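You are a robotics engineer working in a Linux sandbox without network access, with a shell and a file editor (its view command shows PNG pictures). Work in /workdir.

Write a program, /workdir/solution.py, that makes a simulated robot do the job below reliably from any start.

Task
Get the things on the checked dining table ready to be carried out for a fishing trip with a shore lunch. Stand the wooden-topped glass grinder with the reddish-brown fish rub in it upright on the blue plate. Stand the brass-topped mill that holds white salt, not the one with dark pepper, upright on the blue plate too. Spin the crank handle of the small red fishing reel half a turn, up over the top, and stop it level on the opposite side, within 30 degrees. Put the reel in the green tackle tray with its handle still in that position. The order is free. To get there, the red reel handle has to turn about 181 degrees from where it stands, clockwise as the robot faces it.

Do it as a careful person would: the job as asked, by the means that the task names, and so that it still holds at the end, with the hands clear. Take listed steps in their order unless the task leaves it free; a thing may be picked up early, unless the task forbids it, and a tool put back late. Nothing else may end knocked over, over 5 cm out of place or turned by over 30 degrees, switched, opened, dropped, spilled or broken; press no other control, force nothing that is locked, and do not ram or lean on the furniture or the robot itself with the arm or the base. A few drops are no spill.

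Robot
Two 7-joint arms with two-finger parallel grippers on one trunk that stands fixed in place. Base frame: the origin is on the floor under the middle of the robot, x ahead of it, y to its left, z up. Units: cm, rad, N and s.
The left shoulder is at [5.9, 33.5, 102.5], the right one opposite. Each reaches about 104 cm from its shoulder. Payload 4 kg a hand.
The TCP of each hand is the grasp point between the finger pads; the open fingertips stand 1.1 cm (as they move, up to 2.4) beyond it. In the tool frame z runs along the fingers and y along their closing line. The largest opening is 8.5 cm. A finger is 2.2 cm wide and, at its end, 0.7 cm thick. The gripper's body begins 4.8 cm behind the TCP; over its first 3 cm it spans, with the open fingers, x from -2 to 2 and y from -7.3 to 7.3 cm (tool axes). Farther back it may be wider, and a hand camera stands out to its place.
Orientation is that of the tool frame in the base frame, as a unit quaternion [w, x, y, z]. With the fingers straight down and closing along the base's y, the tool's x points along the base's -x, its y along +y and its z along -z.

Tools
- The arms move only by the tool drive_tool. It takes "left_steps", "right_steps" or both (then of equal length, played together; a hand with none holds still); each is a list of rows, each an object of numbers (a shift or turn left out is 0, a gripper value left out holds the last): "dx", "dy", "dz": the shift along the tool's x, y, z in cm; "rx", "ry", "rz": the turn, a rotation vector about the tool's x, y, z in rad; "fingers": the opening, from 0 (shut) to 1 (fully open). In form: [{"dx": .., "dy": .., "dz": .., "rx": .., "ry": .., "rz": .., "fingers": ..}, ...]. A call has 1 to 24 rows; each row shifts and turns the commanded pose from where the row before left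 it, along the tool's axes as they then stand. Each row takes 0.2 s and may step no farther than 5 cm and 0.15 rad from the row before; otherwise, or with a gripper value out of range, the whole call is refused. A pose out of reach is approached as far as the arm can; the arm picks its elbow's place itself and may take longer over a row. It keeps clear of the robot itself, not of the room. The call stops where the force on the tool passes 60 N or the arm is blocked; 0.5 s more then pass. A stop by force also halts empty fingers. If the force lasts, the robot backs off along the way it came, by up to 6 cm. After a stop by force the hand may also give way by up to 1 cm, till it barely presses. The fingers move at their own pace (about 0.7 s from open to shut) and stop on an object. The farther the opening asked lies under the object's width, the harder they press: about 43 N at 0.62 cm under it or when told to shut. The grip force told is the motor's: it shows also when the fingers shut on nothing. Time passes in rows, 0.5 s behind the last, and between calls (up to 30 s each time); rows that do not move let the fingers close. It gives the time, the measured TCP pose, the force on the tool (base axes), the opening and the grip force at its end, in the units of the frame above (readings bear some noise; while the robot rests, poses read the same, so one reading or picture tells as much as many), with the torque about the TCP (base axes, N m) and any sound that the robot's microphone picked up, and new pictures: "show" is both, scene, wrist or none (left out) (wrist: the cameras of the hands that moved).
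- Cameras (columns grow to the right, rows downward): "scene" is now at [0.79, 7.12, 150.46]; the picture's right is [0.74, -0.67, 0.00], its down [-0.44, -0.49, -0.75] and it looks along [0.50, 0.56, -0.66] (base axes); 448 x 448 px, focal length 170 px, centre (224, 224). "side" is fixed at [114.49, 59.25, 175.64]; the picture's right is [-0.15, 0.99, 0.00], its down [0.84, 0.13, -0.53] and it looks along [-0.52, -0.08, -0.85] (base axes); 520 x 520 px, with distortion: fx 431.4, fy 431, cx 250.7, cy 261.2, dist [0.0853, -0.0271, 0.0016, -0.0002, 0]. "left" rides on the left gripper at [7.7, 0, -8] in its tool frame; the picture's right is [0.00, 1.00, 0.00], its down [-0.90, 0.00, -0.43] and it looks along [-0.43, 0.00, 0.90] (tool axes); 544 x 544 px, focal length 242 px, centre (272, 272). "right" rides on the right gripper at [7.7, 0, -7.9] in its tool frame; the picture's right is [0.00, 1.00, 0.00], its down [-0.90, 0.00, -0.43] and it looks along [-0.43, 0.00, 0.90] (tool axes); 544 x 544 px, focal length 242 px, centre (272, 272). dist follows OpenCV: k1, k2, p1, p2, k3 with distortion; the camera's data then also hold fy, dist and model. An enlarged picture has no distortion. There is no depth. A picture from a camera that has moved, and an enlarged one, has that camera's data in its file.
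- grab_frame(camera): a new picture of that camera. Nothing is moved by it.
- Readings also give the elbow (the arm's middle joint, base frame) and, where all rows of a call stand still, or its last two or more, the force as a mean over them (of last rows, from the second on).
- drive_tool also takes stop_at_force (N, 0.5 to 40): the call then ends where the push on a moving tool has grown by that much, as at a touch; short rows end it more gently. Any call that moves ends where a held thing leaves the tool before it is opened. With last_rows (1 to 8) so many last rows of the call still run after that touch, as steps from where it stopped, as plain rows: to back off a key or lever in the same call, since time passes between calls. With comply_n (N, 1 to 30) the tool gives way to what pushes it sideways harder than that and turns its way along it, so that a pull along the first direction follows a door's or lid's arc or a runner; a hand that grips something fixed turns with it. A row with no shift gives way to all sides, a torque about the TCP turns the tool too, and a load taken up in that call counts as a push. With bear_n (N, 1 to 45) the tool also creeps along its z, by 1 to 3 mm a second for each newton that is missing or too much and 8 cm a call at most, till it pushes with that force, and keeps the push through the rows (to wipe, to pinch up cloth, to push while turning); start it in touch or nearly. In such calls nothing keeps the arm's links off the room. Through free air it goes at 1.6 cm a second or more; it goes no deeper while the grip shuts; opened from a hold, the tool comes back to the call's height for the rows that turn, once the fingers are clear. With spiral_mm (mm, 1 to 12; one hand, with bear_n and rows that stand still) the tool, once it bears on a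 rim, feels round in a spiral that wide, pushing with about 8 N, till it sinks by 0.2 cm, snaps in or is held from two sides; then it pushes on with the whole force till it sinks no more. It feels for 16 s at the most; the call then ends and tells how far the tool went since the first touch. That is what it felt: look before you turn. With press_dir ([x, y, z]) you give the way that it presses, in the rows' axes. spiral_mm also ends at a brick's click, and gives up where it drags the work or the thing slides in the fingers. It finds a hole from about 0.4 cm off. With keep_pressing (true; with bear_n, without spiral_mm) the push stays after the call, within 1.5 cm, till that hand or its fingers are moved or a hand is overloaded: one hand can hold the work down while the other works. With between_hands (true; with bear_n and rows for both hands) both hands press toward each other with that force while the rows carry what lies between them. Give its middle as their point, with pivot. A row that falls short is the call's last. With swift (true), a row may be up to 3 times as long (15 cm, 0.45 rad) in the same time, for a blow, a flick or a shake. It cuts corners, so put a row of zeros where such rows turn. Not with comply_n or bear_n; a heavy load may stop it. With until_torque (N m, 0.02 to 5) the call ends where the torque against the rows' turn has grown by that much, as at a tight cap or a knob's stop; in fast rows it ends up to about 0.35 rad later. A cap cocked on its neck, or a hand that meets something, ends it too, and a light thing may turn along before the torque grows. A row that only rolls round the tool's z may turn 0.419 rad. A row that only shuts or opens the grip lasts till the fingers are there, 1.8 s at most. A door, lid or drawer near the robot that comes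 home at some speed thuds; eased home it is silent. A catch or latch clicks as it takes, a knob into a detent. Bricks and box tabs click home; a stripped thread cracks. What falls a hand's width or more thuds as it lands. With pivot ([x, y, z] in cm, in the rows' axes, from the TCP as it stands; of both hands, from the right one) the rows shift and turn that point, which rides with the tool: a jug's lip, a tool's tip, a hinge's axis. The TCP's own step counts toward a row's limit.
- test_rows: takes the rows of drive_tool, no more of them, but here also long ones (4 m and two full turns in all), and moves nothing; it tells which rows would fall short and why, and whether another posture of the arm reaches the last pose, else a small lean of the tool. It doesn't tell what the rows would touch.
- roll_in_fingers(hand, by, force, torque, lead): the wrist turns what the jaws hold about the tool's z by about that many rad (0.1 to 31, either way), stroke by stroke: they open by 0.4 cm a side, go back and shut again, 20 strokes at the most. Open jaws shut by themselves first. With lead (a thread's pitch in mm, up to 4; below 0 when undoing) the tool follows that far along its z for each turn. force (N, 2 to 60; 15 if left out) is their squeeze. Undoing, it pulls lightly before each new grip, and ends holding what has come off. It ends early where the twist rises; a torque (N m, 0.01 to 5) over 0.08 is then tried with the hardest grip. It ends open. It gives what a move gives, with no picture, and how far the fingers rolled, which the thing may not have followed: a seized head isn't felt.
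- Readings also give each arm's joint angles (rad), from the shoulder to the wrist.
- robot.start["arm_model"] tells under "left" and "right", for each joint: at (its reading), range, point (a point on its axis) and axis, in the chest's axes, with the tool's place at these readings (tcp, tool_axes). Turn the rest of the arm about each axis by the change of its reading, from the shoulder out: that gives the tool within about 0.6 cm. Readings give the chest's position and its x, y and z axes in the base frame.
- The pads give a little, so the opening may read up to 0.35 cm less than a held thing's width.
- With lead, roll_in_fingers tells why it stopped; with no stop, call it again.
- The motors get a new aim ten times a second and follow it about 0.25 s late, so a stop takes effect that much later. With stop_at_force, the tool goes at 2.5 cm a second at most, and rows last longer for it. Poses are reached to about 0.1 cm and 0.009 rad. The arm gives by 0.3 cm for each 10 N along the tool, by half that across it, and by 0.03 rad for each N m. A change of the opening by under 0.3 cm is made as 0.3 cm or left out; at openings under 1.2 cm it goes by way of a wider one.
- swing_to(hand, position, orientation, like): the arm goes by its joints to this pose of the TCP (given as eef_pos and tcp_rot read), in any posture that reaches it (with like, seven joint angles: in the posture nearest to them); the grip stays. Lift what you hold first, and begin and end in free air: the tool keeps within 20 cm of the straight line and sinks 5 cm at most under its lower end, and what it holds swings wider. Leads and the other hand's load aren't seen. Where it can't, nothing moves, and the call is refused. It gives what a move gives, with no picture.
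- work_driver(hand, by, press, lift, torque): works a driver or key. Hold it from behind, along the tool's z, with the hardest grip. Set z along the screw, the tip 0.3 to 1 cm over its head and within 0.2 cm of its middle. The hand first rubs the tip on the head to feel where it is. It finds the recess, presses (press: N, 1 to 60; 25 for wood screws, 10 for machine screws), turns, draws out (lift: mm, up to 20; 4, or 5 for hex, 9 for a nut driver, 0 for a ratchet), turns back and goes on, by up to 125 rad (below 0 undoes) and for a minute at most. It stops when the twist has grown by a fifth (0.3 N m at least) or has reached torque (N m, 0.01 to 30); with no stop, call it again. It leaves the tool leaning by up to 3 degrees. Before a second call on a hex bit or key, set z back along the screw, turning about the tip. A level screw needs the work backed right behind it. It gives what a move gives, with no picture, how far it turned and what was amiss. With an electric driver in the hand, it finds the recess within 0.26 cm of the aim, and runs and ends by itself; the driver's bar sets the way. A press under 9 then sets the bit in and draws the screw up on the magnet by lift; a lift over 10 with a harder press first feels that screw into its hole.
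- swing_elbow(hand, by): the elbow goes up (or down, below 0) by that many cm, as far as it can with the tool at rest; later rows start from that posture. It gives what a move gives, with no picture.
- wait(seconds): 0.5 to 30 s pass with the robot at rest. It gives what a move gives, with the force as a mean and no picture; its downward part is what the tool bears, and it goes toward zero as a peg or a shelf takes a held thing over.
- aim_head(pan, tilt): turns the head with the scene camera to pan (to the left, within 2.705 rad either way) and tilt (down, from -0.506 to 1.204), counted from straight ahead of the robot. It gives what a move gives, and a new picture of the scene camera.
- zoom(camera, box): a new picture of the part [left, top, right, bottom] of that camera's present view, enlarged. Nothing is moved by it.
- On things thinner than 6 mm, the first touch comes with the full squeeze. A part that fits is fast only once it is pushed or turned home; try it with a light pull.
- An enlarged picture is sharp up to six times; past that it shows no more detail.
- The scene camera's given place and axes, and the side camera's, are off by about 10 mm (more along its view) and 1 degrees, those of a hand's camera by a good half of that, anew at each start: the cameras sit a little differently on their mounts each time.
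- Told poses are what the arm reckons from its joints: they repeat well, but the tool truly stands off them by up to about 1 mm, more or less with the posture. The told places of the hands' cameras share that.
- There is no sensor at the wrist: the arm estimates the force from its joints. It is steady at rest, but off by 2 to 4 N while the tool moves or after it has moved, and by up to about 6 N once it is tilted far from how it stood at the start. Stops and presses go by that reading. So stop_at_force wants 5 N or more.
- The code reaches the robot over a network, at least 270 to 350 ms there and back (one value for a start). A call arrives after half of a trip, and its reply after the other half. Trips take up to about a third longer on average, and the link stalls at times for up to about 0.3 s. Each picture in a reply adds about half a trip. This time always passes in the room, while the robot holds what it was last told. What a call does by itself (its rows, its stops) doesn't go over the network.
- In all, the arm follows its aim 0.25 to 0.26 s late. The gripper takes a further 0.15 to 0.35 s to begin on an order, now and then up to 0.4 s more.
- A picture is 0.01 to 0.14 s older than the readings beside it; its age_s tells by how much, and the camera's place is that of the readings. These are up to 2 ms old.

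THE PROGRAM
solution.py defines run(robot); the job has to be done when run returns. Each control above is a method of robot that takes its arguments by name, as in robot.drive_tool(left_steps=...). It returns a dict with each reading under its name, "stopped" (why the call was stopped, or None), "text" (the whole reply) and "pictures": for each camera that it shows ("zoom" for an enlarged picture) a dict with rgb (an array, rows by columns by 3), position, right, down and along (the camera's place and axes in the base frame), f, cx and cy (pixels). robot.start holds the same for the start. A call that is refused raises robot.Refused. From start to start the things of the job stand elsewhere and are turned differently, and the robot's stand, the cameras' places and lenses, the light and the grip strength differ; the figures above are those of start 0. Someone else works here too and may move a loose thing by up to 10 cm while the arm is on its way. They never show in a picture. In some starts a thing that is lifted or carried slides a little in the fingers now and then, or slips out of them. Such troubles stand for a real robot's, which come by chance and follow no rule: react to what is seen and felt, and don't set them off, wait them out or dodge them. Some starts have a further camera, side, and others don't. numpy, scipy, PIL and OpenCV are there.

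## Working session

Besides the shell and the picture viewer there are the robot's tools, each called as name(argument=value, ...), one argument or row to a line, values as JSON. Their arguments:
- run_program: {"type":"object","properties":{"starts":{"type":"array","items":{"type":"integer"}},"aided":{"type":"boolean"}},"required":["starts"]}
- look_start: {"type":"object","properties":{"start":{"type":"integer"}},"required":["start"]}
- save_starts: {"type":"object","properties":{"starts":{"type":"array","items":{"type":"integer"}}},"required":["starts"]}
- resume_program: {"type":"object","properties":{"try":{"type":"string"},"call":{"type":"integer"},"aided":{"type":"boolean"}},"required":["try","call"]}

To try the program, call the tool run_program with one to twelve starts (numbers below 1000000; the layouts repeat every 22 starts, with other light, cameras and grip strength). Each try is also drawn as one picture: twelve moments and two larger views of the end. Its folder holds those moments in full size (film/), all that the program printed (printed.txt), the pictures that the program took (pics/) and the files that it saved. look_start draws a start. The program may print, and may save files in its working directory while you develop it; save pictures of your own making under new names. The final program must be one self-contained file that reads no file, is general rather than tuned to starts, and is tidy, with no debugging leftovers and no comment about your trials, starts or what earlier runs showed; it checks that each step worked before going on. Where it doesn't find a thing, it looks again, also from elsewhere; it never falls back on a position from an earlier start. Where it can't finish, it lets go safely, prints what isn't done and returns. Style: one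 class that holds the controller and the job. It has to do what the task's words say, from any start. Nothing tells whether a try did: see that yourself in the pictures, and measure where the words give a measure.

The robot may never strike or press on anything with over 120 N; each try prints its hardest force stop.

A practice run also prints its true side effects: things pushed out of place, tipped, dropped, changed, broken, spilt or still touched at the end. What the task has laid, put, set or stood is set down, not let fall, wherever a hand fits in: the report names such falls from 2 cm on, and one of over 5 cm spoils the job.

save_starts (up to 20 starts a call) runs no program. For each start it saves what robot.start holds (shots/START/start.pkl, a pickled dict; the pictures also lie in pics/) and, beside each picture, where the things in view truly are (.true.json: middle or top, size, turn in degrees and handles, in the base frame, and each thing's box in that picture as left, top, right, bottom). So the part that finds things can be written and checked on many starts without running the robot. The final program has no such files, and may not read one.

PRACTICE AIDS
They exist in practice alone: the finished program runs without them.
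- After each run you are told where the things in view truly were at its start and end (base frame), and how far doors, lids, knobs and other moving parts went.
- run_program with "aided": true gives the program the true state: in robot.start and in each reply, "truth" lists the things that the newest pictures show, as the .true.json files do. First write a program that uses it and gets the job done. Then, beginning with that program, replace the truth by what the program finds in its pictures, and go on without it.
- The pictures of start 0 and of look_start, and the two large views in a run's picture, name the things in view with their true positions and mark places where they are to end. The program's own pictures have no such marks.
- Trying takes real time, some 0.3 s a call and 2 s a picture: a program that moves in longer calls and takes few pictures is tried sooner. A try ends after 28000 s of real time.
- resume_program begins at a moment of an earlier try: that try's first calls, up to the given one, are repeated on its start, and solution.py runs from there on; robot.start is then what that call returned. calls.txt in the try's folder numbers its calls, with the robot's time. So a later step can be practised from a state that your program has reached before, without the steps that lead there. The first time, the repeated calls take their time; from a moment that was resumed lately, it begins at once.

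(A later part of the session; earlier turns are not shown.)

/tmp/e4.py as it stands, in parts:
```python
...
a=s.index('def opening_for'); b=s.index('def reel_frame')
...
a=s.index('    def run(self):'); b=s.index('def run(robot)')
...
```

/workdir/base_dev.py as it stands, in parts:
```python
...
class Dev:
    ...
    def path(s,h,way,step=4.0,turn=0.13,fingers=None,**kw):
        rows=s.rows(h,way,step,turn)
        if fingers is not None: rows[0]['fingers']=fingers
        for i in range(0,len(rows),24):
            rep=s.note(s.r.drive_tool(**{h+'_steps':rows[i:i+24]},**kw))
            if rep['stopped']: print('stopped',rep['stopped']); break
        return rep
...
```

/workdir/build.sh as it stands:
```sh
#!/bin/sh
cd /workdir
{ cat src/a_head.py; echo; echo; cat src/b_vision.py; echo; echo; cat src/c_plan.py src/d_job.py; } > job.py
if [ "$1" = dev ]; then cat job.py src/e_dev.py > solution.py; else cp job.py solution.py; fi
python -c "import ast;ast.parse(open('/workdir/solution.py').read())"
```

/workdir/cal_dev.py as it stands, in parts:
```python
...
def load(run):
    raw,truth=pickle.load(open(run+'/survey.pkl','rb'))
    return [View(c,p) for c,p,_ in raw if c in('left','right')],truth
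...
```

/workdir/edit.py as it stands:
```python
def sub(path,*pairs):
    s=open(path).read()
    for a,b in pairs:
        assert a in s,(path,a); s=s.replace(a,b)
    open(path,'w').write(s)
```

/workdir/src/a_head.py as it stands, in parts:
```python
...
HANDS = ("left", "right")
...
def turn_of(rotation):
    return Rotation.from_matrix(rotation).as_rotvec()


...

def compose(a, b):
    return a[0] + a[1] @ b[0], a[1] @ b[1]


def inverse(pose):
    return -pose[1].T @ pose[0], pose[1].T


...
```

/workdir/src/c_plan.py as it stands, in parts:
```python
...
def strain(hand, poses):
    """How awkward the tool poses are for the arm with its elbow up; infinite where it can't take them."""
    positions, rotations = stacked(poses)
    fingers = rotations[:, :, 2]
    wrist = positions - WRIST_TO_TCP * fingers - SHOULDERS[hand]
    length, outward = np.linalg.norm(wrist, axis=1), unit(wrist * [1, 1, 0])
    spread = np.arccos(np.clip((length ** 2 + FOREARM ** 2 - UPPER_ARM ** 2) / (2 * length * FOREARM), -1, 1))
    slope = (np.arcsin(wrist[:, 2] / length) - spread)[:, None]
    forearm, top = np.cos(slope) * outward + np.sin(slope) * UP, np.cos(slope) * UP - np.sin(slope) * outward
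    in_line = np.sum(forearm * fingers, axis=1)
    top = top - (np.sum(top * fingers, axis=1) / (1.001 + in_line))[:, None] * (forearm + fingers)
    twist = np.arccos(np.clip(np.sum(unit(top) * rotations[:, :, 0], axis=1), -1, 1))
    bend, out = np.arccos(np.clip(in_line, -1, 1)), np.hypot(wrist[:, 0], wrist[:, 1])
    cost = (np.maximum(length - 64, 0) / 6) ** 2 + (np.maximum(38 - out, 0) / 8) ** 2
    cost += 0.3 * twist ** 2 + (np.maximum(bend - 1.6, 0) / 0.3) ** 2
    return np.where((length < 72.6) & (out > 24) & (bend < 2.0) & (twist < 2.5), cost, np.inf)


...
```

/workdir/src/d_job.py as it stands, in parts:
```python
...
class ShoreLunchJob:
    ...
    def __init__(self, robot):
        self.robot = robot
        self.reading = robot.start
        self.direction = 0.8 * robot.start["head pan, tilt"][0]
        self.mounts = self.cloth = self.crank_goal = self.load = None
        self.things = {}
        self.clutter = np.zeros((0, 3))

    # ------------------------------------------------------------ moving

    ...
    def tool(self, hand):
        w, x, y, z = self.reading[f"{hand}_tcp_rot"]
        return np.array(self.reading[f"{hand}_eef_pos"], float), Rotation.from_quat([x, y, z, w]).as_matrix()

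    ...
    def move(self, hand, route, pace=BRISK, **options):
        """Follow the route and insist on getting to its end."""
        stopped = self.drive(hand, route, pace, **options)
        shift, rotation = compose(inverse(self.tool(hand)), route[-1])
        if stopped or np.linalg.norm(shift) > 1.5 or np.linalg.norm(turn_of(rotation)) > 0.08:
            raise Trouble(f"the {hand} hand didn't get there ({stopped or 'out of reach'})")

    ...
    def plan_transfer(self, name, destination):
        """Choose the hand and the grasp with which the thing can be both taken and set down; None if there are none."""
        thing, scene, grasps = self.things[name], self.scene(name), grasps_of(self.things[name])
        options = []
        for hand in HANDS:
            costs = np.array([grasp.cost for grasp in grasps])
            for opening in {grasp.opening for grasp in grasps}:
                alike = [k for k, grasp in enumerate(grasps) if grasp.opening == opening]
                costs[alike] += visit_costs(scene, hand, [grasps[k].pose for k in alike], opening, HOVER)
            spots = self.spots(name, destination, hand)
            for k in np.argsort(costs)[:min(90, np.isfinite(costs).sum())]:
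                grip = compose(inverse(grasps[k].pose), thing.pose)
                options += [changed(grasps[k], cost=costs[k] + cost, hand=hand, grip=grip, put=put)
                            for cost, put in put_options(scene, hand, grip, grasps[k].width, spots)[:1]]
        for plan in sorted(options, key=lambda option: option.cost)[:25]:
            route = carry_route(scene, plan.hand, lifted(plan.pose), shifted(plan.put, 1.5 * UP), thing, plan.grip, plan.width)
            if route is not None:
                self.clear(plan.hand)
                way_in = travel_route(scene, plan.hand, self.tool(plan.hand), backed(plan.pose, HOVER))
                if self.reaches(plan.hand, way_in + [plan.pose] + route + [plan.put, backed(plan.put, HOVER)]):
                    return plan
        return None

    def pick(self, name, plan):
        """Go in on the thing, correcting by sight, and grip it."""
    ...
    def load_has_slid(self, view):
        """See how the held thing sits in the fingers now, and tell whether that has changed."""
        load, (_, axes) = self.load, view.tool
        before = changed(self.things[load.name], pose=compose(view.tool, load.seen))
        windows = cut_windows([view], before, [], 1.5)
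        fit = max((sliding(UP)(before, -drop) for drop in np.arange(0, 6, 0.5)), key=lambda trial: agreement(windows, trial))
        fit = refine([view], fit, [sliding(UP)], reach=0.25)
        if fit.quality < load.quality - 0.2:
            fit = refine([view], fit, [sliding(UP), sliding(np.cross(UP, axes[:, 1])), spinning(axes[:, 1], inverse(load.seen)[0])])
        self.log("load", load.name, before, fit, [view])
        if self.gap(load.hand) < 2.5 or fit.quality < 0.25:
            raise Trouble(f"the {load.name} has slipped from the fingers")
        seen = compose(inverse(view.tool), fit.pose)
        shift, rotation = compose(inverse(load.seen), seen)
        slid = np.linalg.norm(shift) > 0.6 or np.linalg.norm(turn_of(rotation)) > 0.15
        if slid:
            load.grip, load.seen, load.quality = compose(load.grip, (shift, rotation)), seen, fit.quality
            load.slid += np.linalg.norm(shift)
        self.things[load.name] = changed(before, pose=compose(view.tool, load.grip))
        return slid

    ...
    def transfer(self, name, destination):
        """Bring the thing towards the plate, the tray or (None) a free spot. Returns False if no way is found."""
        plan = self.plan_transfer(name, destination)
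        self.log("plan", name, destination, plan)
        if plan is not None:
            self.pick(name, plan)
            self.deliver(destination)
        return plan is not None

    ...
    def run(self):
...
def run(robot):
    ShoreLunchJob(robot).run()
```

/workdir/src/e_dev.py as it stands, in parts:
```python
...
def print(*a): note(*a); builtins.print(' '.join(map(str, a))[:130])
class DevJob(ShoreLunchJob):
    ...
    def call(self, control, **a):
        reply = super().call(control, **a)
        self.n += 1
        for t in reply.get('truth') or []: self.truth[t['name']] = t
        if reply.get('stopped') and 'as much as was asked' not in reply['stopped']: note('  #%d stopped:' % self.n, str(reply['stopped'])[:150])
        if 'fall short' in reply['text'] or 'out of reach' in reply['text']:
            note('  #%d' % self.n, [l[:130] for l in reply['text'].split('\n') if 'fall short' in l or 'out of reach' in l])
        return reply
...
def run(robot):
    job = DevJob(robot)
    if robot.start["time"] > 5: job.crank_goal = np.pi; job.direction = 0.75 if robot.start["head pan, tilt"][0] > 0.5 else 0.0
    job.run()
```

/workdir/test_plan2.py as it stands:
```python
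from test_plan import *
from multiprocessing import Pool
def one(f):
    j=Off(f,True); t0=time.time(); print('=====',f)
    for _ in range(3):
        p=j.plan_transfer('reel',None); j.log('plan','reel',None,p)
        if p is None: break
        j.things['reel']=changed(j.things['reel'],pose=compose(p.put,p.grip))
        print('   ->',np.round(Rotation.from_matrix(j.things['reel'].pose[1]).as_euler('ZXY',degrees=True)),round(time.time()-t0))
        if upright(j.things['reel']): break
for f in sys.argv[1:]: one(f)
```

```bash
cd /workdir && cat > /tmp/e.py <<'EOF'
import sys; sys.path.insert(0,'/workdir')
from edit import sub
sub('/workdir/src/c_plan.py',
('''    return np.where((length < 72.6) & (out > 24) & (bend < 2.0) & (twist < 2.5), cost, np.inf)''',
'''    possible = (length < 72.6) & (out > 24) & (bend < 2.0) & (twist < 2.5) & (fingers[:, 2] < -0.23)
    return np.where(possible, cost, np.inf)'''))
sub('/workdir/src/a_head.py',
('''def compose(a, b):''','''def close(a, b, distance, angle):
    """Whether two poses are within this distance and this angle of each other."""
    return np.linalg.norm(a[0] - b[0]) < distance and np.linalg.norm(turn_of(a[1].T @ b[1])) < angle


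def compose(a, b):'''))
sub('/workdir/src/d_job.py',
('''        self.things = {}
        self.clutter = np.zeros((0, 3))
''','''        self.things = {}
        self.clutter = np.zeros((0, 3))
        self.failed_grasps = []
'''),
('''        shift, rotation = compose(inverse(self.tool(hand)), route[-1])
        if stopped or np.linalg.norm(shift) > 1.5 or np.linalg.norm(turn_of(rotation)) > 0.08:
''','''        if stopped or not close(self.tool(hand), route[-1], 1.5, 0.08):
'''),
('''            costs = np.array([grasp.cost for grasp in grasps])
''','''            costs = np.array([grasp.cost + 3 * sum(close(grasp.pose, pose, 1.5, 0.25) for pose in self.failed_grasps)
                              for grasp in grasps])
'''),
('''            self.pick(name, plan)
            self.deliver''','''            self.failed_grasps.append(plan.pose)
            self.pick(name, plan)
            self.failed_grasps.pop()
            self.deliver'''),
('''        shift, rotation = compose(inverse(load.seen), seen)
        slid = np.linalg.norm(shift) > 0.6 or np.linalg.norm(turn_of(rotation)) > 0.15
        if slid:
            load.grip, load.seen, load.quality = compose(load.grip, (shift, rotation)), seen, fit.quality
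            load.slid += np.linalg.norm(shift)
''','''        slid = not close(load.seen, seen, 0.6, 0.15)
        if slid:
            change = compose(inverse(load.seen), seen)
            load.grip, load.seen, load.quality = compose(load.grip, change), seen, fit.quality
            load.slid += np.linalg.norm(change[0])
'''),
)
sub('/workdir/src/e_dev.py',
('''        self.n += 1
''','''        self.n += 1
        for h in HANDS:
            if h + '_elbow' in reply and reply[h + '_elbow'][2] < self.low[0]: self.low = (reply[h + '_elbow'][2], self.n, h, reply[h + '_elbow'])
'''),
('    n = 0\n','    n = 0\n    low = (999,)\n'),
('    job.run()\n','    job.run()\n    print("lowest elbow", job.low)\n'))
EOF
python /tmp/e.py && ./build.sh dev && python test_plan2.py runs/023_start66/165_survey.pkl runs/023_start72/142_survey.pkl runs/023_start69/128_survey.pkl 2>&1 | grep -v Warn | cut -c1-170
```

```text
===== runs/023_start66/165_survey.pkl
#0 0s plan reel None left cost 20.3 w 6.6 [89.3 36.6 79.9] tilt 45 head 54 -> [61.  45.3 79.5] tilt 45 head -76
   -> [-160.   -0.   96.] 1
#0 0s plan reel None left cost 5.5 w 5.5 [59.7 42.1 81.6] tilt 36 head 20 -> [64.5 41.2 81.4] tilt 60 head 80
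   -> [80.  0.  0.] 3
===== runs/023_start72/142_survey.pkl
#0 0s plan reel None left cost 11.3 w 4.6 [ 84.6 -16.3  79. ] tilt 73 head -61 -> [64.6 -4.2 80.3] tilt 38 head 28
   -> [-0.  0.  0.] 0
===== runs/023_start69/128_survey.pkl
#0 0s plan reel None right cost 12.2 w 4.6 [ 89.1 -39.9  81.3] tilt 45 head 45 -> [ 64.9 -21.6  80.4] tilt 29 head -79
   -> [-60.  -0.   0.] 1
```

run_program(
  starts=[78,79,80,81,82,83,84,85,86,87,88,92],
  aided=true,
)

```text
start 78: the program ran to its end; ended at 395 s after 222 calls; force stops 0; side effects: none; picture: runs/027_start78/film.png
truly, at the start (base frame, cm): spice grinder middle [76.5, 13.7, 81.8], turned -80.0 degrees; enamel plate middle [75.4, 50.5, 77.1], turned 95.0 degrees; brass salt mill middle [98.8, 36.9, 82.7], turned -8.0 degrees; red reel handle middle [64.0, -14.5, 80.0], turned to 88.9 degrees (shut 0.0, open 360.0); casting reel middle [59.8, -12.8, 79.3], turned 79.0 degrees; sorting tray middle [94.6, -22.4, 77.5], turned 137.0 degrees
truly, at the end (base frame, cm): spice grinder middle [79.3, 51.4, 82.3], turned -56.0 degrees; enamel plate middle [75.4, 50.5, 77.1], turned 95.0 degrees; brass salt mill middle [72.3, 49.8, 81.2], turned -8.0 degrees; red reel handle middle [97.9, -25.4, 80.3], turned to 276.8 degrees (shut 0.0, open 360.0); casting reel middle [94.7, -22.3, 79.7], turned 35.0 degrees; sorting tray middle [94.6, -22.4, 77.5], turned 137.0 degrees; crankbait lure middle [88.0, -61.0, 77.1], turned -18.0 degrees; crankbait lure middle [87.9, -67.8, 77.1], turned -22.0 degrees
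truly, parts that move: red reel handle turns from 0 (shut) to 360 (open) degrees: 88.9 at the start, 88.9 to 276.8 on the way, 276.8 at the end; fly box lid turns from 0 (shut) to 110 (open) degrees: -0 at the start, -0 to -0 on the way, -0 at the end
All is done.
lowest elbow (111.22, 73, 'left', [44.5, 47.51, 111.22])

start 79: the program ran to its end; ended at 1182 s after 570 calls; force stops 0; side effects: brass mill tipped; brass mill was dropped, not set down; brass salt mill was let fall 10 cm into its place; picture: runs/027_start79/film.png
truly, at the start (base frame, cm): spice grinder middle [79.4, 15.4, 81.8], turned 99.0 degrees; enamel plate middle [66.0, 36.2, 77.1], turned -53.0 degrees; brass salt mill middle [98.8, 32.0, 82.7], turned -8.0 degrees; red reel handle middle [92.0, -20.5, 80.0], turned to 88.9 degrees (shut 0.0, open 360.0); casting reel middle [91.7, -16.0, 79.3], turned 15.0 degrees; sorting tray middle [69.3, -23.8, 77.5], turned -64.0 degrees
truly, at the end (base frame, cm): spice grinder middle [70.0, 36.4, 82.3], turned 87.0 degrees; enamel plate middle [66.0, 36.2, 77.1], turned -53.0 degrees; brass salt mill middle [90.7, 24.7, 79.5], turned 6.0 degrees; red reel handle middle [72.6, -26.9, 80.3], turned to 278.1 degrees (shut 0.0, open 360.0); casting reel middle [69.3, -23.8, 79.7], turned 36.0 degrees; sorting tray middle [69.3, -23.8, 77.5], turned -64.0 degrees; crankbait lure middle [88.0, -66.0, 77.1], turned -18.0 degrees; crankbait lure middle [87.9, -72.8, 77.1], turned -22.0 degrees
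truly, parts that move: red reel handle turns from 0 (shut) to 360 (open) degrees: 88.9 at the start, 79.5 to 278.1 on the way, 278.1 at the end
Looking anew, since the left hand didn't get there (stopped in row 3 (left hand): the held thing left the tool; the commanded pose
#114 207s survey MISSING ['mill']
Looking anew, since the reel isn't where it was expected.
#153 299s survey MISSING ['mill']
#328 601s survey MISSING ['mill']
#358 669s survey MISSING ['mill']
#386 742s survey MISSING ['mill']
#416 815s survey MISSING ['mill']
#448 887s survey MISSING ['mill']
#478 955s survey MISSING ['mill']
#506 1018s survey MISSING ['mill']
#536 1087s survey MISSING ['mill']
#568 1154s survey MISSING ['mill']
Not done: the salt mill isn't on the plate.
lowest elbow (103.91, 213, 'right', [24.89, -70.59, 103.91])

start 80: the program ran to its end; ended at 578 s after 324 calls; force stops 0; side effects: none; picture: runs/027_start80/film.png
truly, at the start (base frame, cm): spice grinder middle [83.1, 12.2, 81.8], turned -86.0 degrees; enamel plate middle [63.9, 6.9, 77.1], turned -178.0 degrees; brass salt mill middle [98.8, 16.3, 82.7], turned -8.0 degrees; red reel handle middle [89.6, -15.7, 80.0], turned to 88.9 degrees (shut 0.0, open 360.0); casting reel middle [85.5, -13.9, 79.3], turned 77.0 degrees; sorting tray middle [72.0, -31.8, 77.5], turned 98.0 degrees
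truly, at the end (base frame, cm): spice grinder middle [66.3, 10.1, 82.3], turned -76.0 degrees; enamel plate middle [63.9, 6.9, 77.1], turned -178.0 degrees; brass salt mill middle [61.4, 5.2, 81.2], turned 20.0 degrees; red reel handle middle [74.1, -32.9, 80.2], turned to 279.2 degrees (shut 0.0, open 360.0); casting reel middle [71.6, -29.2, 79.7], turned 24.0 degrees; sorting tray middle [72.0, -31.8, 77.5], turned 98.0 degrees; crankbait lure middle [88.0, -61.0, 77.1], turned -18.0 degrees; crankbait lure middle [87.9, -67.8, 77.1], turned -22.0 degrees
truly, parts that move: red reel handle turns from 0 (shut) to 360 (open) degrees: 88.9 at the start, 81 to 279.2 on the way, 279.2 at the end
Looking anew, since the reel isn't where it was expected.
All is done.
lowest elbow (112.0, 212, 'left', [28.6, 67.21, 112.0])

start 81: the program ran to its end; ended at 577 s after 287 calls; force stops 0; side effects: none; picture: runs/027_start81/film.png
truly, at the start (base frame, cm): spice grinder middle [77.9, 8.0, 81.8], turned -2.0 degrees; enamel plate middle [71.2, 29.8, 77.1], turned -89.0 degrees; brass salt mill middle [98.8, 14.1, 82.7], turned -8.0 degrees; red reel handle middle [85.8, -17.5, 80.0], turned to 88.9 degrees (shut 0.0, open 360.0); casting reel middle [81.5, -18.7, 79.3], turned 117.0 degrees; sorting tray middle [65.4, -45.5, 77.5], turned 87.0 degrees
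truly, at the end (base frame, cm): spice grinder middle [75.1, 29.7, 82.3], turned -2.0 degrees; enamel plate middle [71.2, 29.8, 77.1], turned -89.0 degrees; brass salt mill middle [68.3, 30.1, 81.2], turned -20.0 degrees; red reel handle middle [68.0, -44.8, 80.4], turned to 271.1 degrees (shut 0.0, open 360.0); casting reel middle [63.5, -45.2, 79.8], turned 84.0 degrees; sorting tray middle [65.4, -45.5, 77.5], turned 87.0 degrees; crankbait lure middle [88.0, -61.0, 77.1], turned -18.0 degrees; crankbait lure middle [87.9, -67.8, 77.1], turned -22.0 degrees
truly, parts that move: red reel handle turns from 0 (shut) to 360 (open) degrees: 88.9 at the start, 73.8 to 271.1 on the way, 271.1 at the end
Looking anew, since the reel isn't where it was expected.
All is done.
lowest elbow (104.09, 141, 'left', [44.81, 49.2, 104.09])

start 82: the program ran to its end; ended at 413 s after 246 calls; force stops 0; side effects: none; picture: runs/027_start82/film.png
truly, at the start (base frame, cm): spice grinder middle [90.9, 24.8, 81.8], turned 163.0 degrees; enamel plate middle [65.3, 22.2, 77.1], turned -4.0 degrees; brass salt mill middle [98.8, 13.2, 82.7], turned -8.0 degrees; red reel handle middle [67.9, -3.8, 80.0], turned to 88.9 degrees (shut 0.0, open 360.0); casting reel middle [64.1, -6.3, 79.3], turned 134.0 degrees; sorting tray middle [91.1, -50.6, 77.5], turned -174.0 degrees
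truly, at the end (base frame, cm): spice grinder middle [69.3, 21.6, 82.3], turned 176.0 degrees; enamel plate middle [65.3, 22.2, 77.1], turned -4.0 degrees; brass salt mill middle [62.6, 23.7, 81.2], turned -30.0 degrees; red reel handle middle [90.0, -48.9, 80.3], turned to 278.4 degrees (shut 0.0, open 360.0); casting reel middle [86.1, -51.1, 79.7], turned 108.0 degrees; sorting tray middle [91.1, -50.6, 77.5], turned -174.0 degrees; crankbait lure middle [88.0, -66.0, 77.1], turned -18.0 degrees; crankbait lure middle [87.9, -72.8, 77.1], turned -22.0 degrees
truly, parts that move: red reel handle turns from 0 (shut) to 360 (open) degrees: 88.9 at the start, 88.7 to 278.4 on the way, 278.4 at the end
#46 105s load grinder shift [ 0.   0.  -3.7] turn [0. 0. 0.] gap 4.81 [84.4 23.8 76. ] q 0.80 ERR [-0.01 -0.17  0.15]
All is done.
lowest elbow (110.6, 125, 'left', [44.19, 48.8, 110.6])

start 83: the program ran to its end; ended at 509 s after 254 calls; force stops 0; side effects: none; picture: runs/027_start83/film.png
truly, at the start (base frame, cm): spice grinder middle [80.8, 7.0, 81.8], turned 68.0 degrees; enamel plate middle [69.9, 31.9, 77.1], turned 110.0 degrees; brass salt mill middle [98.8, 29.6, 82.7], turned -8.0 degrees; red reel handle middle [68.2, -19.8, 80.0], turned to 88.9 degrees (shut 0.0, open 360.0); casting reel middle [71.6, -16.8, 79.3], turned -37.0 degrees; sorting tray middle [90.4, -34.9, 77.5], turned 52.0 degrees
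truly, at the end (base frame, cm): spice grinder middle [73.8, 31.9, 82.3], turned 56.0 degrees; enamel plate middle [69.9, 31.9, 77.1], turned 110.0 degrees; brass salt mill middle [66.9, 31.3, 81.2], turned 2.0 degrees; red reel handle middle [89.4, -39.3, 80.2], turned to 283.8 degrees (shut 0.0, open 360.0); casting reel middle [90.4, -34.9, 79.7], turned -24.0 degrees; sorting tray middle [90.4, -34.9, 77.5], turned 52.0 degrees; crankbait lure middle [88.0, -71.0, 77.1], turned -18.0 degrees
truly, parts that move: red reel handle turns from 0 (shut) to 360 (open) degrees: 88.9 at the start, 88.4 to 283.8 on the way, 283.8 at the end
Looking anew, since the reel isn't where it was expected.
All is done.
lowest elbow (106.3, 69, 'left', [43.69, 14.59, 106.3])

start 84: the program ran to its end; ended at 499 s after 263 calls; force stops 0; side effects: none; picture: runs/027_start84/film.png
truly, at the start (base frame, cm): spice grinder middle [77.0, 29.3, 81.8], turned 39.0 degrees; enamel plate middle [66.9, 52.8, 77.1], turned -171.0 degrees; brass salt mill middle [98.8, 33.0, 82.7], turned -8.0 degrees; red reel handle middle [64.6, -2.7, 80.0], turned to 88.9 degrees (shut 0.0, open 360.0); casting reel middle [60.1, -2.0, 79.3], turned 92.0 degrees; sorting tray middle [88.0, -41.9, 77.5], turned 120.0 degrees
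truly, at the end (base frame, cm): spice grinder middle [70.7, 54.3, 82.3], turned 27.0 degrees; enamel plate middle [66.9, 52.8, 77.1], turned -171.0 degrees; brass salt mill middle [63.8, 52.8, 81.2], turned -7.0 degrees; red reel handle middle [88.6, -37.7, 80.4], turned to 270.6 degrees (shut 0.0, open 360.0); casting reel middle [85.2, -40.7, 79.7], turned 120.0 degrees; sorting tray middle [88.0, -41.9, 77.5], turned 120.0 degrees; crankbait lure middle [88.0, -61.0, 77.1], turned -18.0 degrees; crankbait lure middle [87.9, -67.8, 77.1], turned -22.0 degrees
truly, parts that move: red reel handle turns from 0 (shut) to 360 (open) degrees: 88.9 at the start, 57.6 to 270.6 on the way, 270.6 at the end
Looking anew, since the reel isn't where it was expected.
All is done.
lowest elbow (107.68, 119, 'right', [42.79, -52.8, 107.68])

start 85: the program ran to its end; ended at 382 s after 222 calls; force stops 0; side effects: none; picture: runs/027_start85/film.png
truly, at the start (base frame, cm): spice grinder middle [80.4, -3.9, 81.8], turned -92.0 degrees; enamel plate middle [72.1, 32.3, 77.1], turned 115.0 degrees; brass salt mill middle [98.8, 21.9, 82.7], turned -8.0 degrees; red reel handle middle [62.9, -22.1, 80.0], turned to 88.9 degrees (shut 0.0, open 360.0); casting reel middle [61.8, -26.5, 79.3], turned 176.0 degrees; sorting tray middle [65.9, -51.6, 77.5], turned 121.0 degrees
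truly, at the end (base frame, cm): spice grinder middle [76.0, 32.2, 82.3], turned -80.0 degrees; enamel plate middle [72.1, 32.3, 77.1], turned 115.0 degrees; brass salt mill middle [69.0, 33.2, 81.2], turned -8.0 degrees; red reel handle middle [67.7, -49.8, 80.3], turned to 277.8 degrees (shut 0.0, open 360.0); casting reel middle [64.3, -52.7, 79.8], turned 119.0 degrees; sorting tray middle [65.9, -51.6, 77.5], turned 121.0 degrees; crankbait lure middle [88.0, -61.0, 77.1], turned -18.0 degrees; crankbait lure middle [87.9, -67.8, 77.1], turned -22.0 degrees
truly, parts that move: red reel handle turns from 0 (shut) to 360 (open) degrees: 88.9 at the start, 87.4 to 277.8 on the way, 277.8 at the end
All is done.
lowest elbow (104.01, 73, 'left', [46.61, 44.01, 104.01])

start 86: the program ran to its end; ended at 426 s after 241 calls; force stops 0; side effects: none; picture: runs/027_start86/film.png
truly, at the start (base frame, cm): spice grinder middle [90.5, 25.6, 81.8], turned 55.0 degrees; enamel plate middle [70.2, 3.7, 77.1], turned 169.0 degrees; brass salt mill middle [98.8, 13.3, 82.7], turned -8.0 degrees; red reel handle middle [82.0, -20.7, 80.0], turned to 88.9 degrees (shut 0.0, open 360.0); casting reel middle [77.6, -19.7, 79.3], turned 88.0 degrees; sorting tray middle [64.2, -52.6, 77.5], turned 123.0 degrees
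truly, at the end (base frame, cm): spice grinder middle [73.7, 2.2, 82.3], turned 42.0 degrees; enamel plate middle [70.2, 3.7, 77.1], turned 169.0 degrees; brass salt mill middle [67.3, 5.1, 81.2], turned 16.0 degrees; red reel handle middle [68.0, -55.0, 80.3], turned to 276.8 degrees (shut 0.0, open 360.0); casting reel middle [64.1, -52.6, 79.8], turned 48.0 degrees; sorting tray middle [64.2, -52.6, 77.5], turned 123.0 degrees; crankbait lure middle [87.9, -67.8, 77.1], turned -22.0 degrees; crankbait lure middle [88.0, -61.0, 77.1], turned -18.0 degrees
truly, parts that move: red reel handle turns from 0 (shut) to 360 (open) degrees: 88.9 at the start, 86.4 to 276.8 on the way, 276.8 at the end
All is done.
lowest elbow (111.02, 69, 'left', [47.21, 33.02, 111.02])

start 87: the program ran to its end; ended at 380 s after 222 calls; force stops 0; side effects: none; picture: runs/027_start87/film.png
truly, at the start (base frame, cm): spice grinder middle [77.1, 5.0, 81.8], turned -120.0 degrees; enamel plate middle [78.5, 33.1, 77.1], turned 16.0 degrees; brass salt mill middle [98.8, 26.1, 82.7], turned -8.0 degrees; red reel handle middle [66.0, -13.8, 80.0], turned to 88.9 degrees (shut 0.0, open 360.0); casting reel middle [64.4, -18.0, 79.3], turned 170.0 degrees; sorting tray middle [77.0, -30.9, 77.5], turned 0.0 degrees
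truly, at the end (base frame, cm): spice grinder middle [82.4, 33.2, 82.3], turned -120.0 degrees; enamel plate middle [78.5, 33.1, 77.1], turned 16.0 degrees; brass salt mill middle [75.4, 33.2, 81.2], turned 1.0 degrees; red reel handle middle [78.8, -29.5, 80.3], turned to 276.9 degrees (shut 0.0, open 360.0); casting reel middle [74.5, -30.8, 79.7], turned 95.0 degrees; sorting tray middle [77.0, -30.9, 77.5], turned 0.0 degrees; crankbait lure middle [88.0, -56.0, 77.1], turned -18.0 degrees; crankbait lure middle [87.9, -62.8, 77.1], turned -22.0 degrees
truly, parts that move: red reel handle turns from 0 (shut) to 360 (open) degrees: 88.9 at the start, 88.9 to 276.9 on the way, 276.9 at the end
All is done.
lowest elbow (101.2, 121, 'right', [7.08, 9.08, 101.2])

start 88: the program ran to its end; ended at 366 s after 212 calls; force stops 0; side effects: none; picture: runs/027_start88/film.png
truly, at the start (base frame, cm): spice grinder middle [55.0, 65.7, 81.8], turned 151.0 degrees; enamel plate middle [21.0, 89.9, 77.1], turned -137.0 degrees; brass salt mill middle [48.6, 91.2, 82.7], turned 37.0 degrees; red reel handle middle [56.3, 49.1, 80.0], turned to 88.9 degrees (shut 0.0, open 360.0); casting reel middle [59.0, 52.7, 79.3], turned -26.0 degrees; sorting tray middle [90.9, 32.9, 77.5], turned -32.0 degrees; pack of napkins middle [64.1, 77.7, 87.4], turned 42.0 degrees; pack of napkins middle [62.8, 79.0, 87.4], turned 42.0 degrees; candle glass middle [68.2, 66.1, 79.6], turned 45.0 degrees
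truly, at the end (base frame, cm): spice grinder middle [22.1, 93.9, 82.3], turned 176.0 degrees; enamel plate middle [21.0, 89.9, 77.1], turned -137.0 degrees; brass salt mill middle [19.4, 87.4, 81.2], turned 23.0 degrees; red reel handle middle [88.6, 31.7, 80.4], turned to 269.8 degrees (shut 0.0, open 360.0); casting reel middle [89.7, 36.1, 79.7], turned -25.0 degrees; sorting tray middle [90.9, 32.9, 77.5], turned -32.0 degrees; brass pepper mill middle [54.3, 95.6, 82.7], turned 37.0 degrees; salt grinder middle [57.7, 85.4, 81.8], turned 65.0 degrees; mill stand middle [51.4, 93.4, 77.0], turned 37.0 degrees; pack of napkins middle [62.8, 79.0, 87.4], turned 42.0 degrees; pepper grinder middle [61.5, 89.7, 81.8], turned 65.0 degrees; pack of napkins middle [64.1, 77.7, 87.4], turned 42.0 degrees; napkin holder middle [62.2, 78.3, 84.5], turned 42.0 degrees
truly, parts that move: red reel handle turns from 0 (shut) to 360 (open) degrees: 88.9 at the start, 88.9 to 269.8 on the way, 269.8 at the end
All is done.
lowest elbow (113.22, 96, 'left', [36.71, 59.71, 113.22])

start 92: the program ran to its end; ended at 360 s after 217 calls; force stops 0; side effects: none; picture: runs/027_start92/film.png
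truly, at the start (base frame, cm): spice grinder middle [25.8, 106.4, 81.8], turned -66.0 degrees; enamel plate middle [31.8, 83.3, 77.1], turned 130.0 degrees; brass salt mill middle [45.7, 101.2, 82.7], turned 37.0 degrees; red reel handle middle [55.5, 63.3, 80.0], turned to 88.9 degrees (shut 0.0, open 360.0); casting reel middle [52.2, 60.2, 79.3], turned 143.0 degrees; sorting tray middle [82.2, 63.0, 77.5], turned -77.0 degrees
truly, at the end (base frame, cm): spice grinder middle [33.4, 87.2, 82.3], turned -42.0 degrees; enamel plate middle [31.8, 83.3, 77.1], turned 130.0 degrees; brass salt mill middle [29.3, 81.1, 81.2], turned 49.0 degrees; red reel handle middle [84.9, 62.4, 80.3], turned to 276.7 degrees (shut 0.0, open 360.0); casting reel middle [80.9, 60.2, 79.7], turned 108.0 degrees; sorting tray middle [82.3, 63.0, 77.5], turned -77.0 degrees; pack of napkins middle [60.0, 88.9, 87.4], turned 42.0 degrees; salt grinder middle [54.8, 95.4, 81.8], turned 65.0 degrees; pack of napkins middle [61.3, 87.6, 87.4], turned 42.0 degrees; brass pepper mill middle [51.4, 105.5, 82.7], turned 37.0 degrees; mill stand middle [48.5, 103.4, 77.0], turned 37.0 degrees; pepper grinder middle [58.6, 99.6, 81.8], turned 65.0 degrees; napkin holder middle [59.3, 88.2, 84.5], turned 42.0 degrees
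truly, parts that move: red reel handle turns from 0 (shut) to 360 (open) degrees: 88.9 at the start, 88.9 to 276.7 on the way, 276.7 at the end; fly box lid turns from 0 (shut) to 110 (open) degrees: -0 at the start, -0 to -0 on the way, -0 at the end
All is done.
lowest elbow (108.3, 67, 'left', [-0.09, 74.19, 108.3])
```

```bash
cd /workdir && wc -l src/*.py && cat build.sh && cat src/a_head.py
```

```text
  234 src/a_head.py
  529 src/b_vision.py
  213 src/c_plan.py
  494 src/d_job.py
   72 src/e_dev.py
   33 src/f_stress.py
 1575 total
#!/bin/sh
cd /workdir
{ cat src/a_head.py; echo; echo; cat src/b_vision.py; echo; echo; cat src/c_plan.py src/d_job.py; } > job.py
if [ "$1" = dev ]; then cat job.py src/e_dev.py > solution.py; else cp job.py solution.py; fi
python -c "import ast;ast.parse(open('/workdir/solution.py').read())"
"""Get the shore-lunch things ready: grinder and salt mill onto the plate, reel cranked and into the tray.

Lengths are in cm and angles in rad, in the base frame. A pose is a pair (position, rotation matrix).
A thing's own frame has its origin in the middle of its foot and z up. The reel's y is its crank's
axis, with the crank on the minus side; the crank's angle is 0 towards -x and pi/2 at the top.
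"""
from itertools import product
from types import SimpleNamespace

import cv2
import numpy as np
from scipy import ndimage
from scipy.optimize import least_squares
from scipy.spatial import cKDTree
from scipy.spatial.transform import Rotation
from scipy.special import expit

UP = np.array([0.0, 0.0, 1.0])
HANDS = ("left", "right")
USUAL_TABLE_HEIGHT = 76.0

SHOULDERS = {"left": np.array([5.9, 33.5, 102.5]), "right": np.array([5.9, -33.5, 102.5])}
UPPER_ARM, FOREARM, WRIST_TO_TCP = 42.08, 31.43, 30.95
FULL_OPENING = 8.5
CAMERA_IN_TOOL = np.array([7.7, 0.0, -8.0])

SPOOL_HEIGHT = 3.78
TIPPED_ROLL = 1.67                  # a reel that has fallen over lies on its discs, rolled this far,
FALLEN_PITCHES = (0.75, -1.57)      # or is pitched this far, onto its crank or onto its other side
CRANK_AXIS_HEIGHT = 4.0
CRANK_RADIUS = 2.3
KNOB_Y = -6.1
KNOB_WIDTH = 1.45

HOVER, KNOB_HOVER = 11.0, 5.0       # the hand looks from this far back before it goes in
KNOB_OPENING = 3.6
RELEASE = 1.8                       # the fingers open by this much to let go
BRISK, CAREFUL, CREEPING = (4.5, 0.14), (1.8, 0.09), (0.2, 0.02)    # the step and turn of a row


class Trouble(Exception):
    """A step did not work out; the scene has to be looked at anew."""


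# ---------------------------------------------------------------- geometry

def level(heading):
    """The level unit vector at this heading."""
    return np.array([np.cos(heading), np.sin(heading), 0.0])


def heading_of(vector):
    return np.arctan2(vector[1], vector[0])


def turn(rotation_vector):
    return cv2.Rodrigues(np.asarray(rotation_vector, float))[0]


def turn_of(rotation):
    return Rotation.from_matrix(rotation).as_rotvec()


def wrap(angle):
    return (angle + np.pi) % (2 * np.pi) - np.pi


def apart(a, b):
    """The level distance between two points."""
    return float(np.hypot(a[0] - b[0], a[1] - b[1]))


def close(a, b, distance, angle):
    """Whether two poses are within this distance and this angle of each other."""
    return np.linalg.norm(a[0] - b[0]) < distance and np.linalg.norm(turn_of(a[1].T @ b[1])) < angle


def compose(a, b):
    return a[0] + a[1] @ b[0], a[1] @ b[1]


def inverse(pose):
    return -pose[1].T @ pose[0], pose[1].T


def placed(pose, points):
    return pose[0] + points @ pose[1].T


def shifted(pose, by):
    return pose[0] + by, pose[1]


def backed(pose, distance):
    """The tool pose drawn back along its fingers."""
    return shifted(pose, -distance * pose[1][:, 2])


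def tool_frame(heading, tilt):
    """Fingers leaning by tilt from straight down towards heading, closing level, camera on top."""
    z = np.sin(tilt) * level(heading) - np.cos(tilt) * UP
    x = np.cos(tilt) * level(heading) + np.sin(tilt) * UP
    return np.column_stack([x, np.cross(z, x), z])


def between(a, b, step, step_turn):
    """Evenly spaced poses after a, up to and with b."""
    rotation = turn_of(b[1] @ a[1].T)
    count = int(np.ceil(max(np.linalg.norm(b[0] - a[0]) / step, np.linalg.norm(rotation) / step_turn, 1)))
    return [(a[0] + (b[0] - a[0]) * k / count, turn(rotation * k / count) @ a[1]) for k in range(1, count + 1)]


def plane_grid(low, high, step, z):
    x, y = np.meshgrid(np.arange(low[0], high[0], step), np.arange(low[1], high[1], step), indexing="ij")
    return np.stack([x, y, np.full_like(x, z)], -1)


def box(xs, ys, zs):
    return np.array(list(product(xs, ys, zs)), float)


def lathe(*profile, sides=20):
    """Points on a body of revolution about z, from (radius, height) pairs."""
    angles = np.linspace(0, 2 * np.pi, sides, endpoint=False)
    return np.concatenate([np.c_[r * np.cos(angles), r * np.sin(angles), np.full(sides, z)] for r, z in profile])


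def axle(height, *profile, x=0.0):
    """Points on a body of revolution about a level axis along y, from (radius, y) pairs."""
    return lathe(*profile)[:, [0, 2, 1]] + [x, 0, height]


# ---------------------------------------------------------------- the things and the hand

# Convex parts, each with the colour that it shows (None: no telling colour).
SHAPES = {
    "plate": [("blue", lathe((11.15, 2.1), sides=48))],
    "tray": [("green", np.r_[box(np.linspace(-10.9, 10.9, 12), (-7.9, 7.9), (0, 3)),
                             box((-10.9, 10.9), np.linspace(-7.9, 7.9, 9), (0, 3))])],
    "grinder": [("wood", lathe((1.7, 8.65), (2.1, 9.5), (2.2, 10.5), (2.05, 11.2), (0.6, 11.6))),
                (None, lathe((2.25, 0), (2.35, 6), (1.9, 8.2)))],
    "mill": [("brass", lathe((3.3, 5.1), (3.45, 5.5), (2.0, 6.6), (0.7, 7.0))),
             (None, lathe((3.3, 0), (3.2, 5.0)))],
    "reel": [("red", axle(SPOOL_HEIGHT, (2.9, -2.72), (2.9, -1.95))),
             ("red", axle(SPOOL_HEIGHT, (2.9, 1.95), (2.9, 2.72))),
             (None, axle(SPOOL_HEIGHT, (2.33, -1.95), (2.33, 1.95))),
             (None, axle(CRANK_AXIS_HEIGHT, (0.8, -4.7), (0.8, -2.72))),
             (None, box((-3.3, 3.3), (-2.8, 2.8), (0, 0.3)))],
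}
KNOB = axle(0, (0.3, -4.9), (0.65, KNOB_Y), (0.35, -6.55))

# Points on the surfaces that the hand and its load have to keep clear of.
SOLIDS = {
    "plate": lathe((11.5, 2.2), (10.5, 1.9), (9.5, 1.5), (8.5, 1.0), sides=90),
    "tray": np.r_[box(np.arange(-11, 11.1, 0.5), (-8, -7.5, 7.5, 8), (1.5, 3)),
                  box((-11, -10.5, 10.5, 11), np.arange(-8, 8.1, 0.5), (1.5, 3))],
    "grinder": lathe(*product((2.4,), np.linspace(0, 11.7, 13)), (1.2, 11.7)),
    "mill": lathe(*product((3.5,), np.linspace(0, 9.5, 11)), (2.2, 9.5), (1.0, 9.5), sides=24),
    "reel": np.r_[axle(SPOOL_HEIGHT, *product((3.0,), np.linspace(-2.8, 2.8, 5))),
                  box((-3.3, 0, 3.3), (-2.8, 0, 2.8), (0,)), box((-3, 0, 3), (-4.7, -6.8), (3.3, 4.7))],
}
FLOOR_HEIGHTS = {"plate": 0.5, "tray": 0.4}
PLATE_FLAT_RADIUS = 7.2
TRAY_HALF_INSIDE = np.array([10.4, 7.4])


def thing_at(kind, position, yaw=0.0):
    return SimpleNamespace(kind=kind, pose=(np.array(position, float), turn(yaw * UP)), crank=None)


def changed(thing, **changes):
    return SimpleNamespace(**{**vars(thing), **changes})


def crank_pin(angle):
    """Where the knob's axis passes y = 0 in the reel's frame."""
    return np.array([-CRANK_RADIUS * np.cos(angle), 0, CRANK_AXIS_HEIGHT + CRANK_RADIUS * np.sin(angle)])


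def parts_of(thing):
    """The thing's convex parts in the base frame, as (colour, points)."""
    parts = SHAPES[thing.kind]
    if thing.crank is not None:
        parts = parts + [("wood", KNOB + crank_pin(thing.crank))]
    return [(colour, placed(thing.pose, points)) for colour, points in parts]


def lowest(thing):
    """The height of the thing's lowest point."""
    return min(points[:, 2].min() for _, points in parts_of(thing))


def upright(thing):
    return thing.pose[1][2, 2] > 0.95


def holds(container, point):
    """Whether the point is over the plate's hollow or the tray's floor."""
    local = (point - container.pose[0]) @ container.pose[1]
    return np.hypot(*local[:2]) < 8.0 if container.kind == "plate" else np.all(np.abs(local[:2]) < TRAY_HALF_INSIDE)


def floor_under(point, table_z, things):
    """The height of the plate's or the tray's floor at this point, or else the table's."""
    return table_z + sum(FLOOR_HEIGHTS[t.kind] for t in things if t.kind in FLOOR_HEIGHTS and holds(t, point))


def finger_reach(gap):
    """How far the fingertips stand beyond the TCP at this opening."""
    return 2.4 - 1.3 * (max(gap - 1, 0) / (FULL_OPENING - 1)) ** 2


def hand_outline(gap):
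    """Convex parts that cover what a hand's camera sees of its gripper, in the tool frame."""
    tip, half = finger_reach(gap), gap / 2
    parts = [box((-3.0, 3.3), (-3.6, 3.6), (-7.0, -6.0))]
    for side in (np.array([1, 1, 1]), np.array([1, -1, 1])):
        root = box((-1.5, 2.0), (half - 0.2, half + 3.0), (tip - 3.7,))
        parts.append(side * box((-1.25, 1.25), (half - 0.15, half + 1.5), (tip - 4.0, tip + 0.15)))
        parts.append(side * np.r_[root, box((-1.2, 1.2), (half, half + 1.5), (tip - 1.0,))])
        parts.append(side * np.r_[root, box((-2.0, 2.2), (0.4, 7.4), (-7.5,))])
    return parts


def hand_spheres(gap):
    """Spheres that cover the gripper, its camera and the wrist, as rows of x, y, z and radius in the tool frame."""
    tip, half = finger_reach(gap), gap / 2
    joint, knuckle = np.array([half + 2.2, tip - 5.0]), np.array([5.3 + 0.08 * gap, -6.3 - 0.28 * gap])
    finger = [(x, half + 0.4, tip - back, 0.4) for x, back in product((-0.72, 0.72), (0.35, 1.2, 2.0, 2.8))]
    for x in (-0.45, 0.45):
        finger += [(x, half + 1.0, tip - 3.9, 1.0), (x, *joint, 1.05), (x, *(joint + knuckle) / 2, 1.1), (x, *knuckle, 1.1)]
    body = [(0, y, -7.5, 2.0) for y in (-2.2, 0, 2.2)] + [(0, 0, -10.5, 3.9), (0, 0, -13.5, 3.9)]
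    body += [(0, 0, z, 4.7) for z in range(-18, -35, -4)] + [(7.5, 0, -9.5, 3.0), (5.0, 0, -12.0, 2.5)]
    return np.r_[finger, np.array(finger) * [1, -1, 1, 1], body]
```

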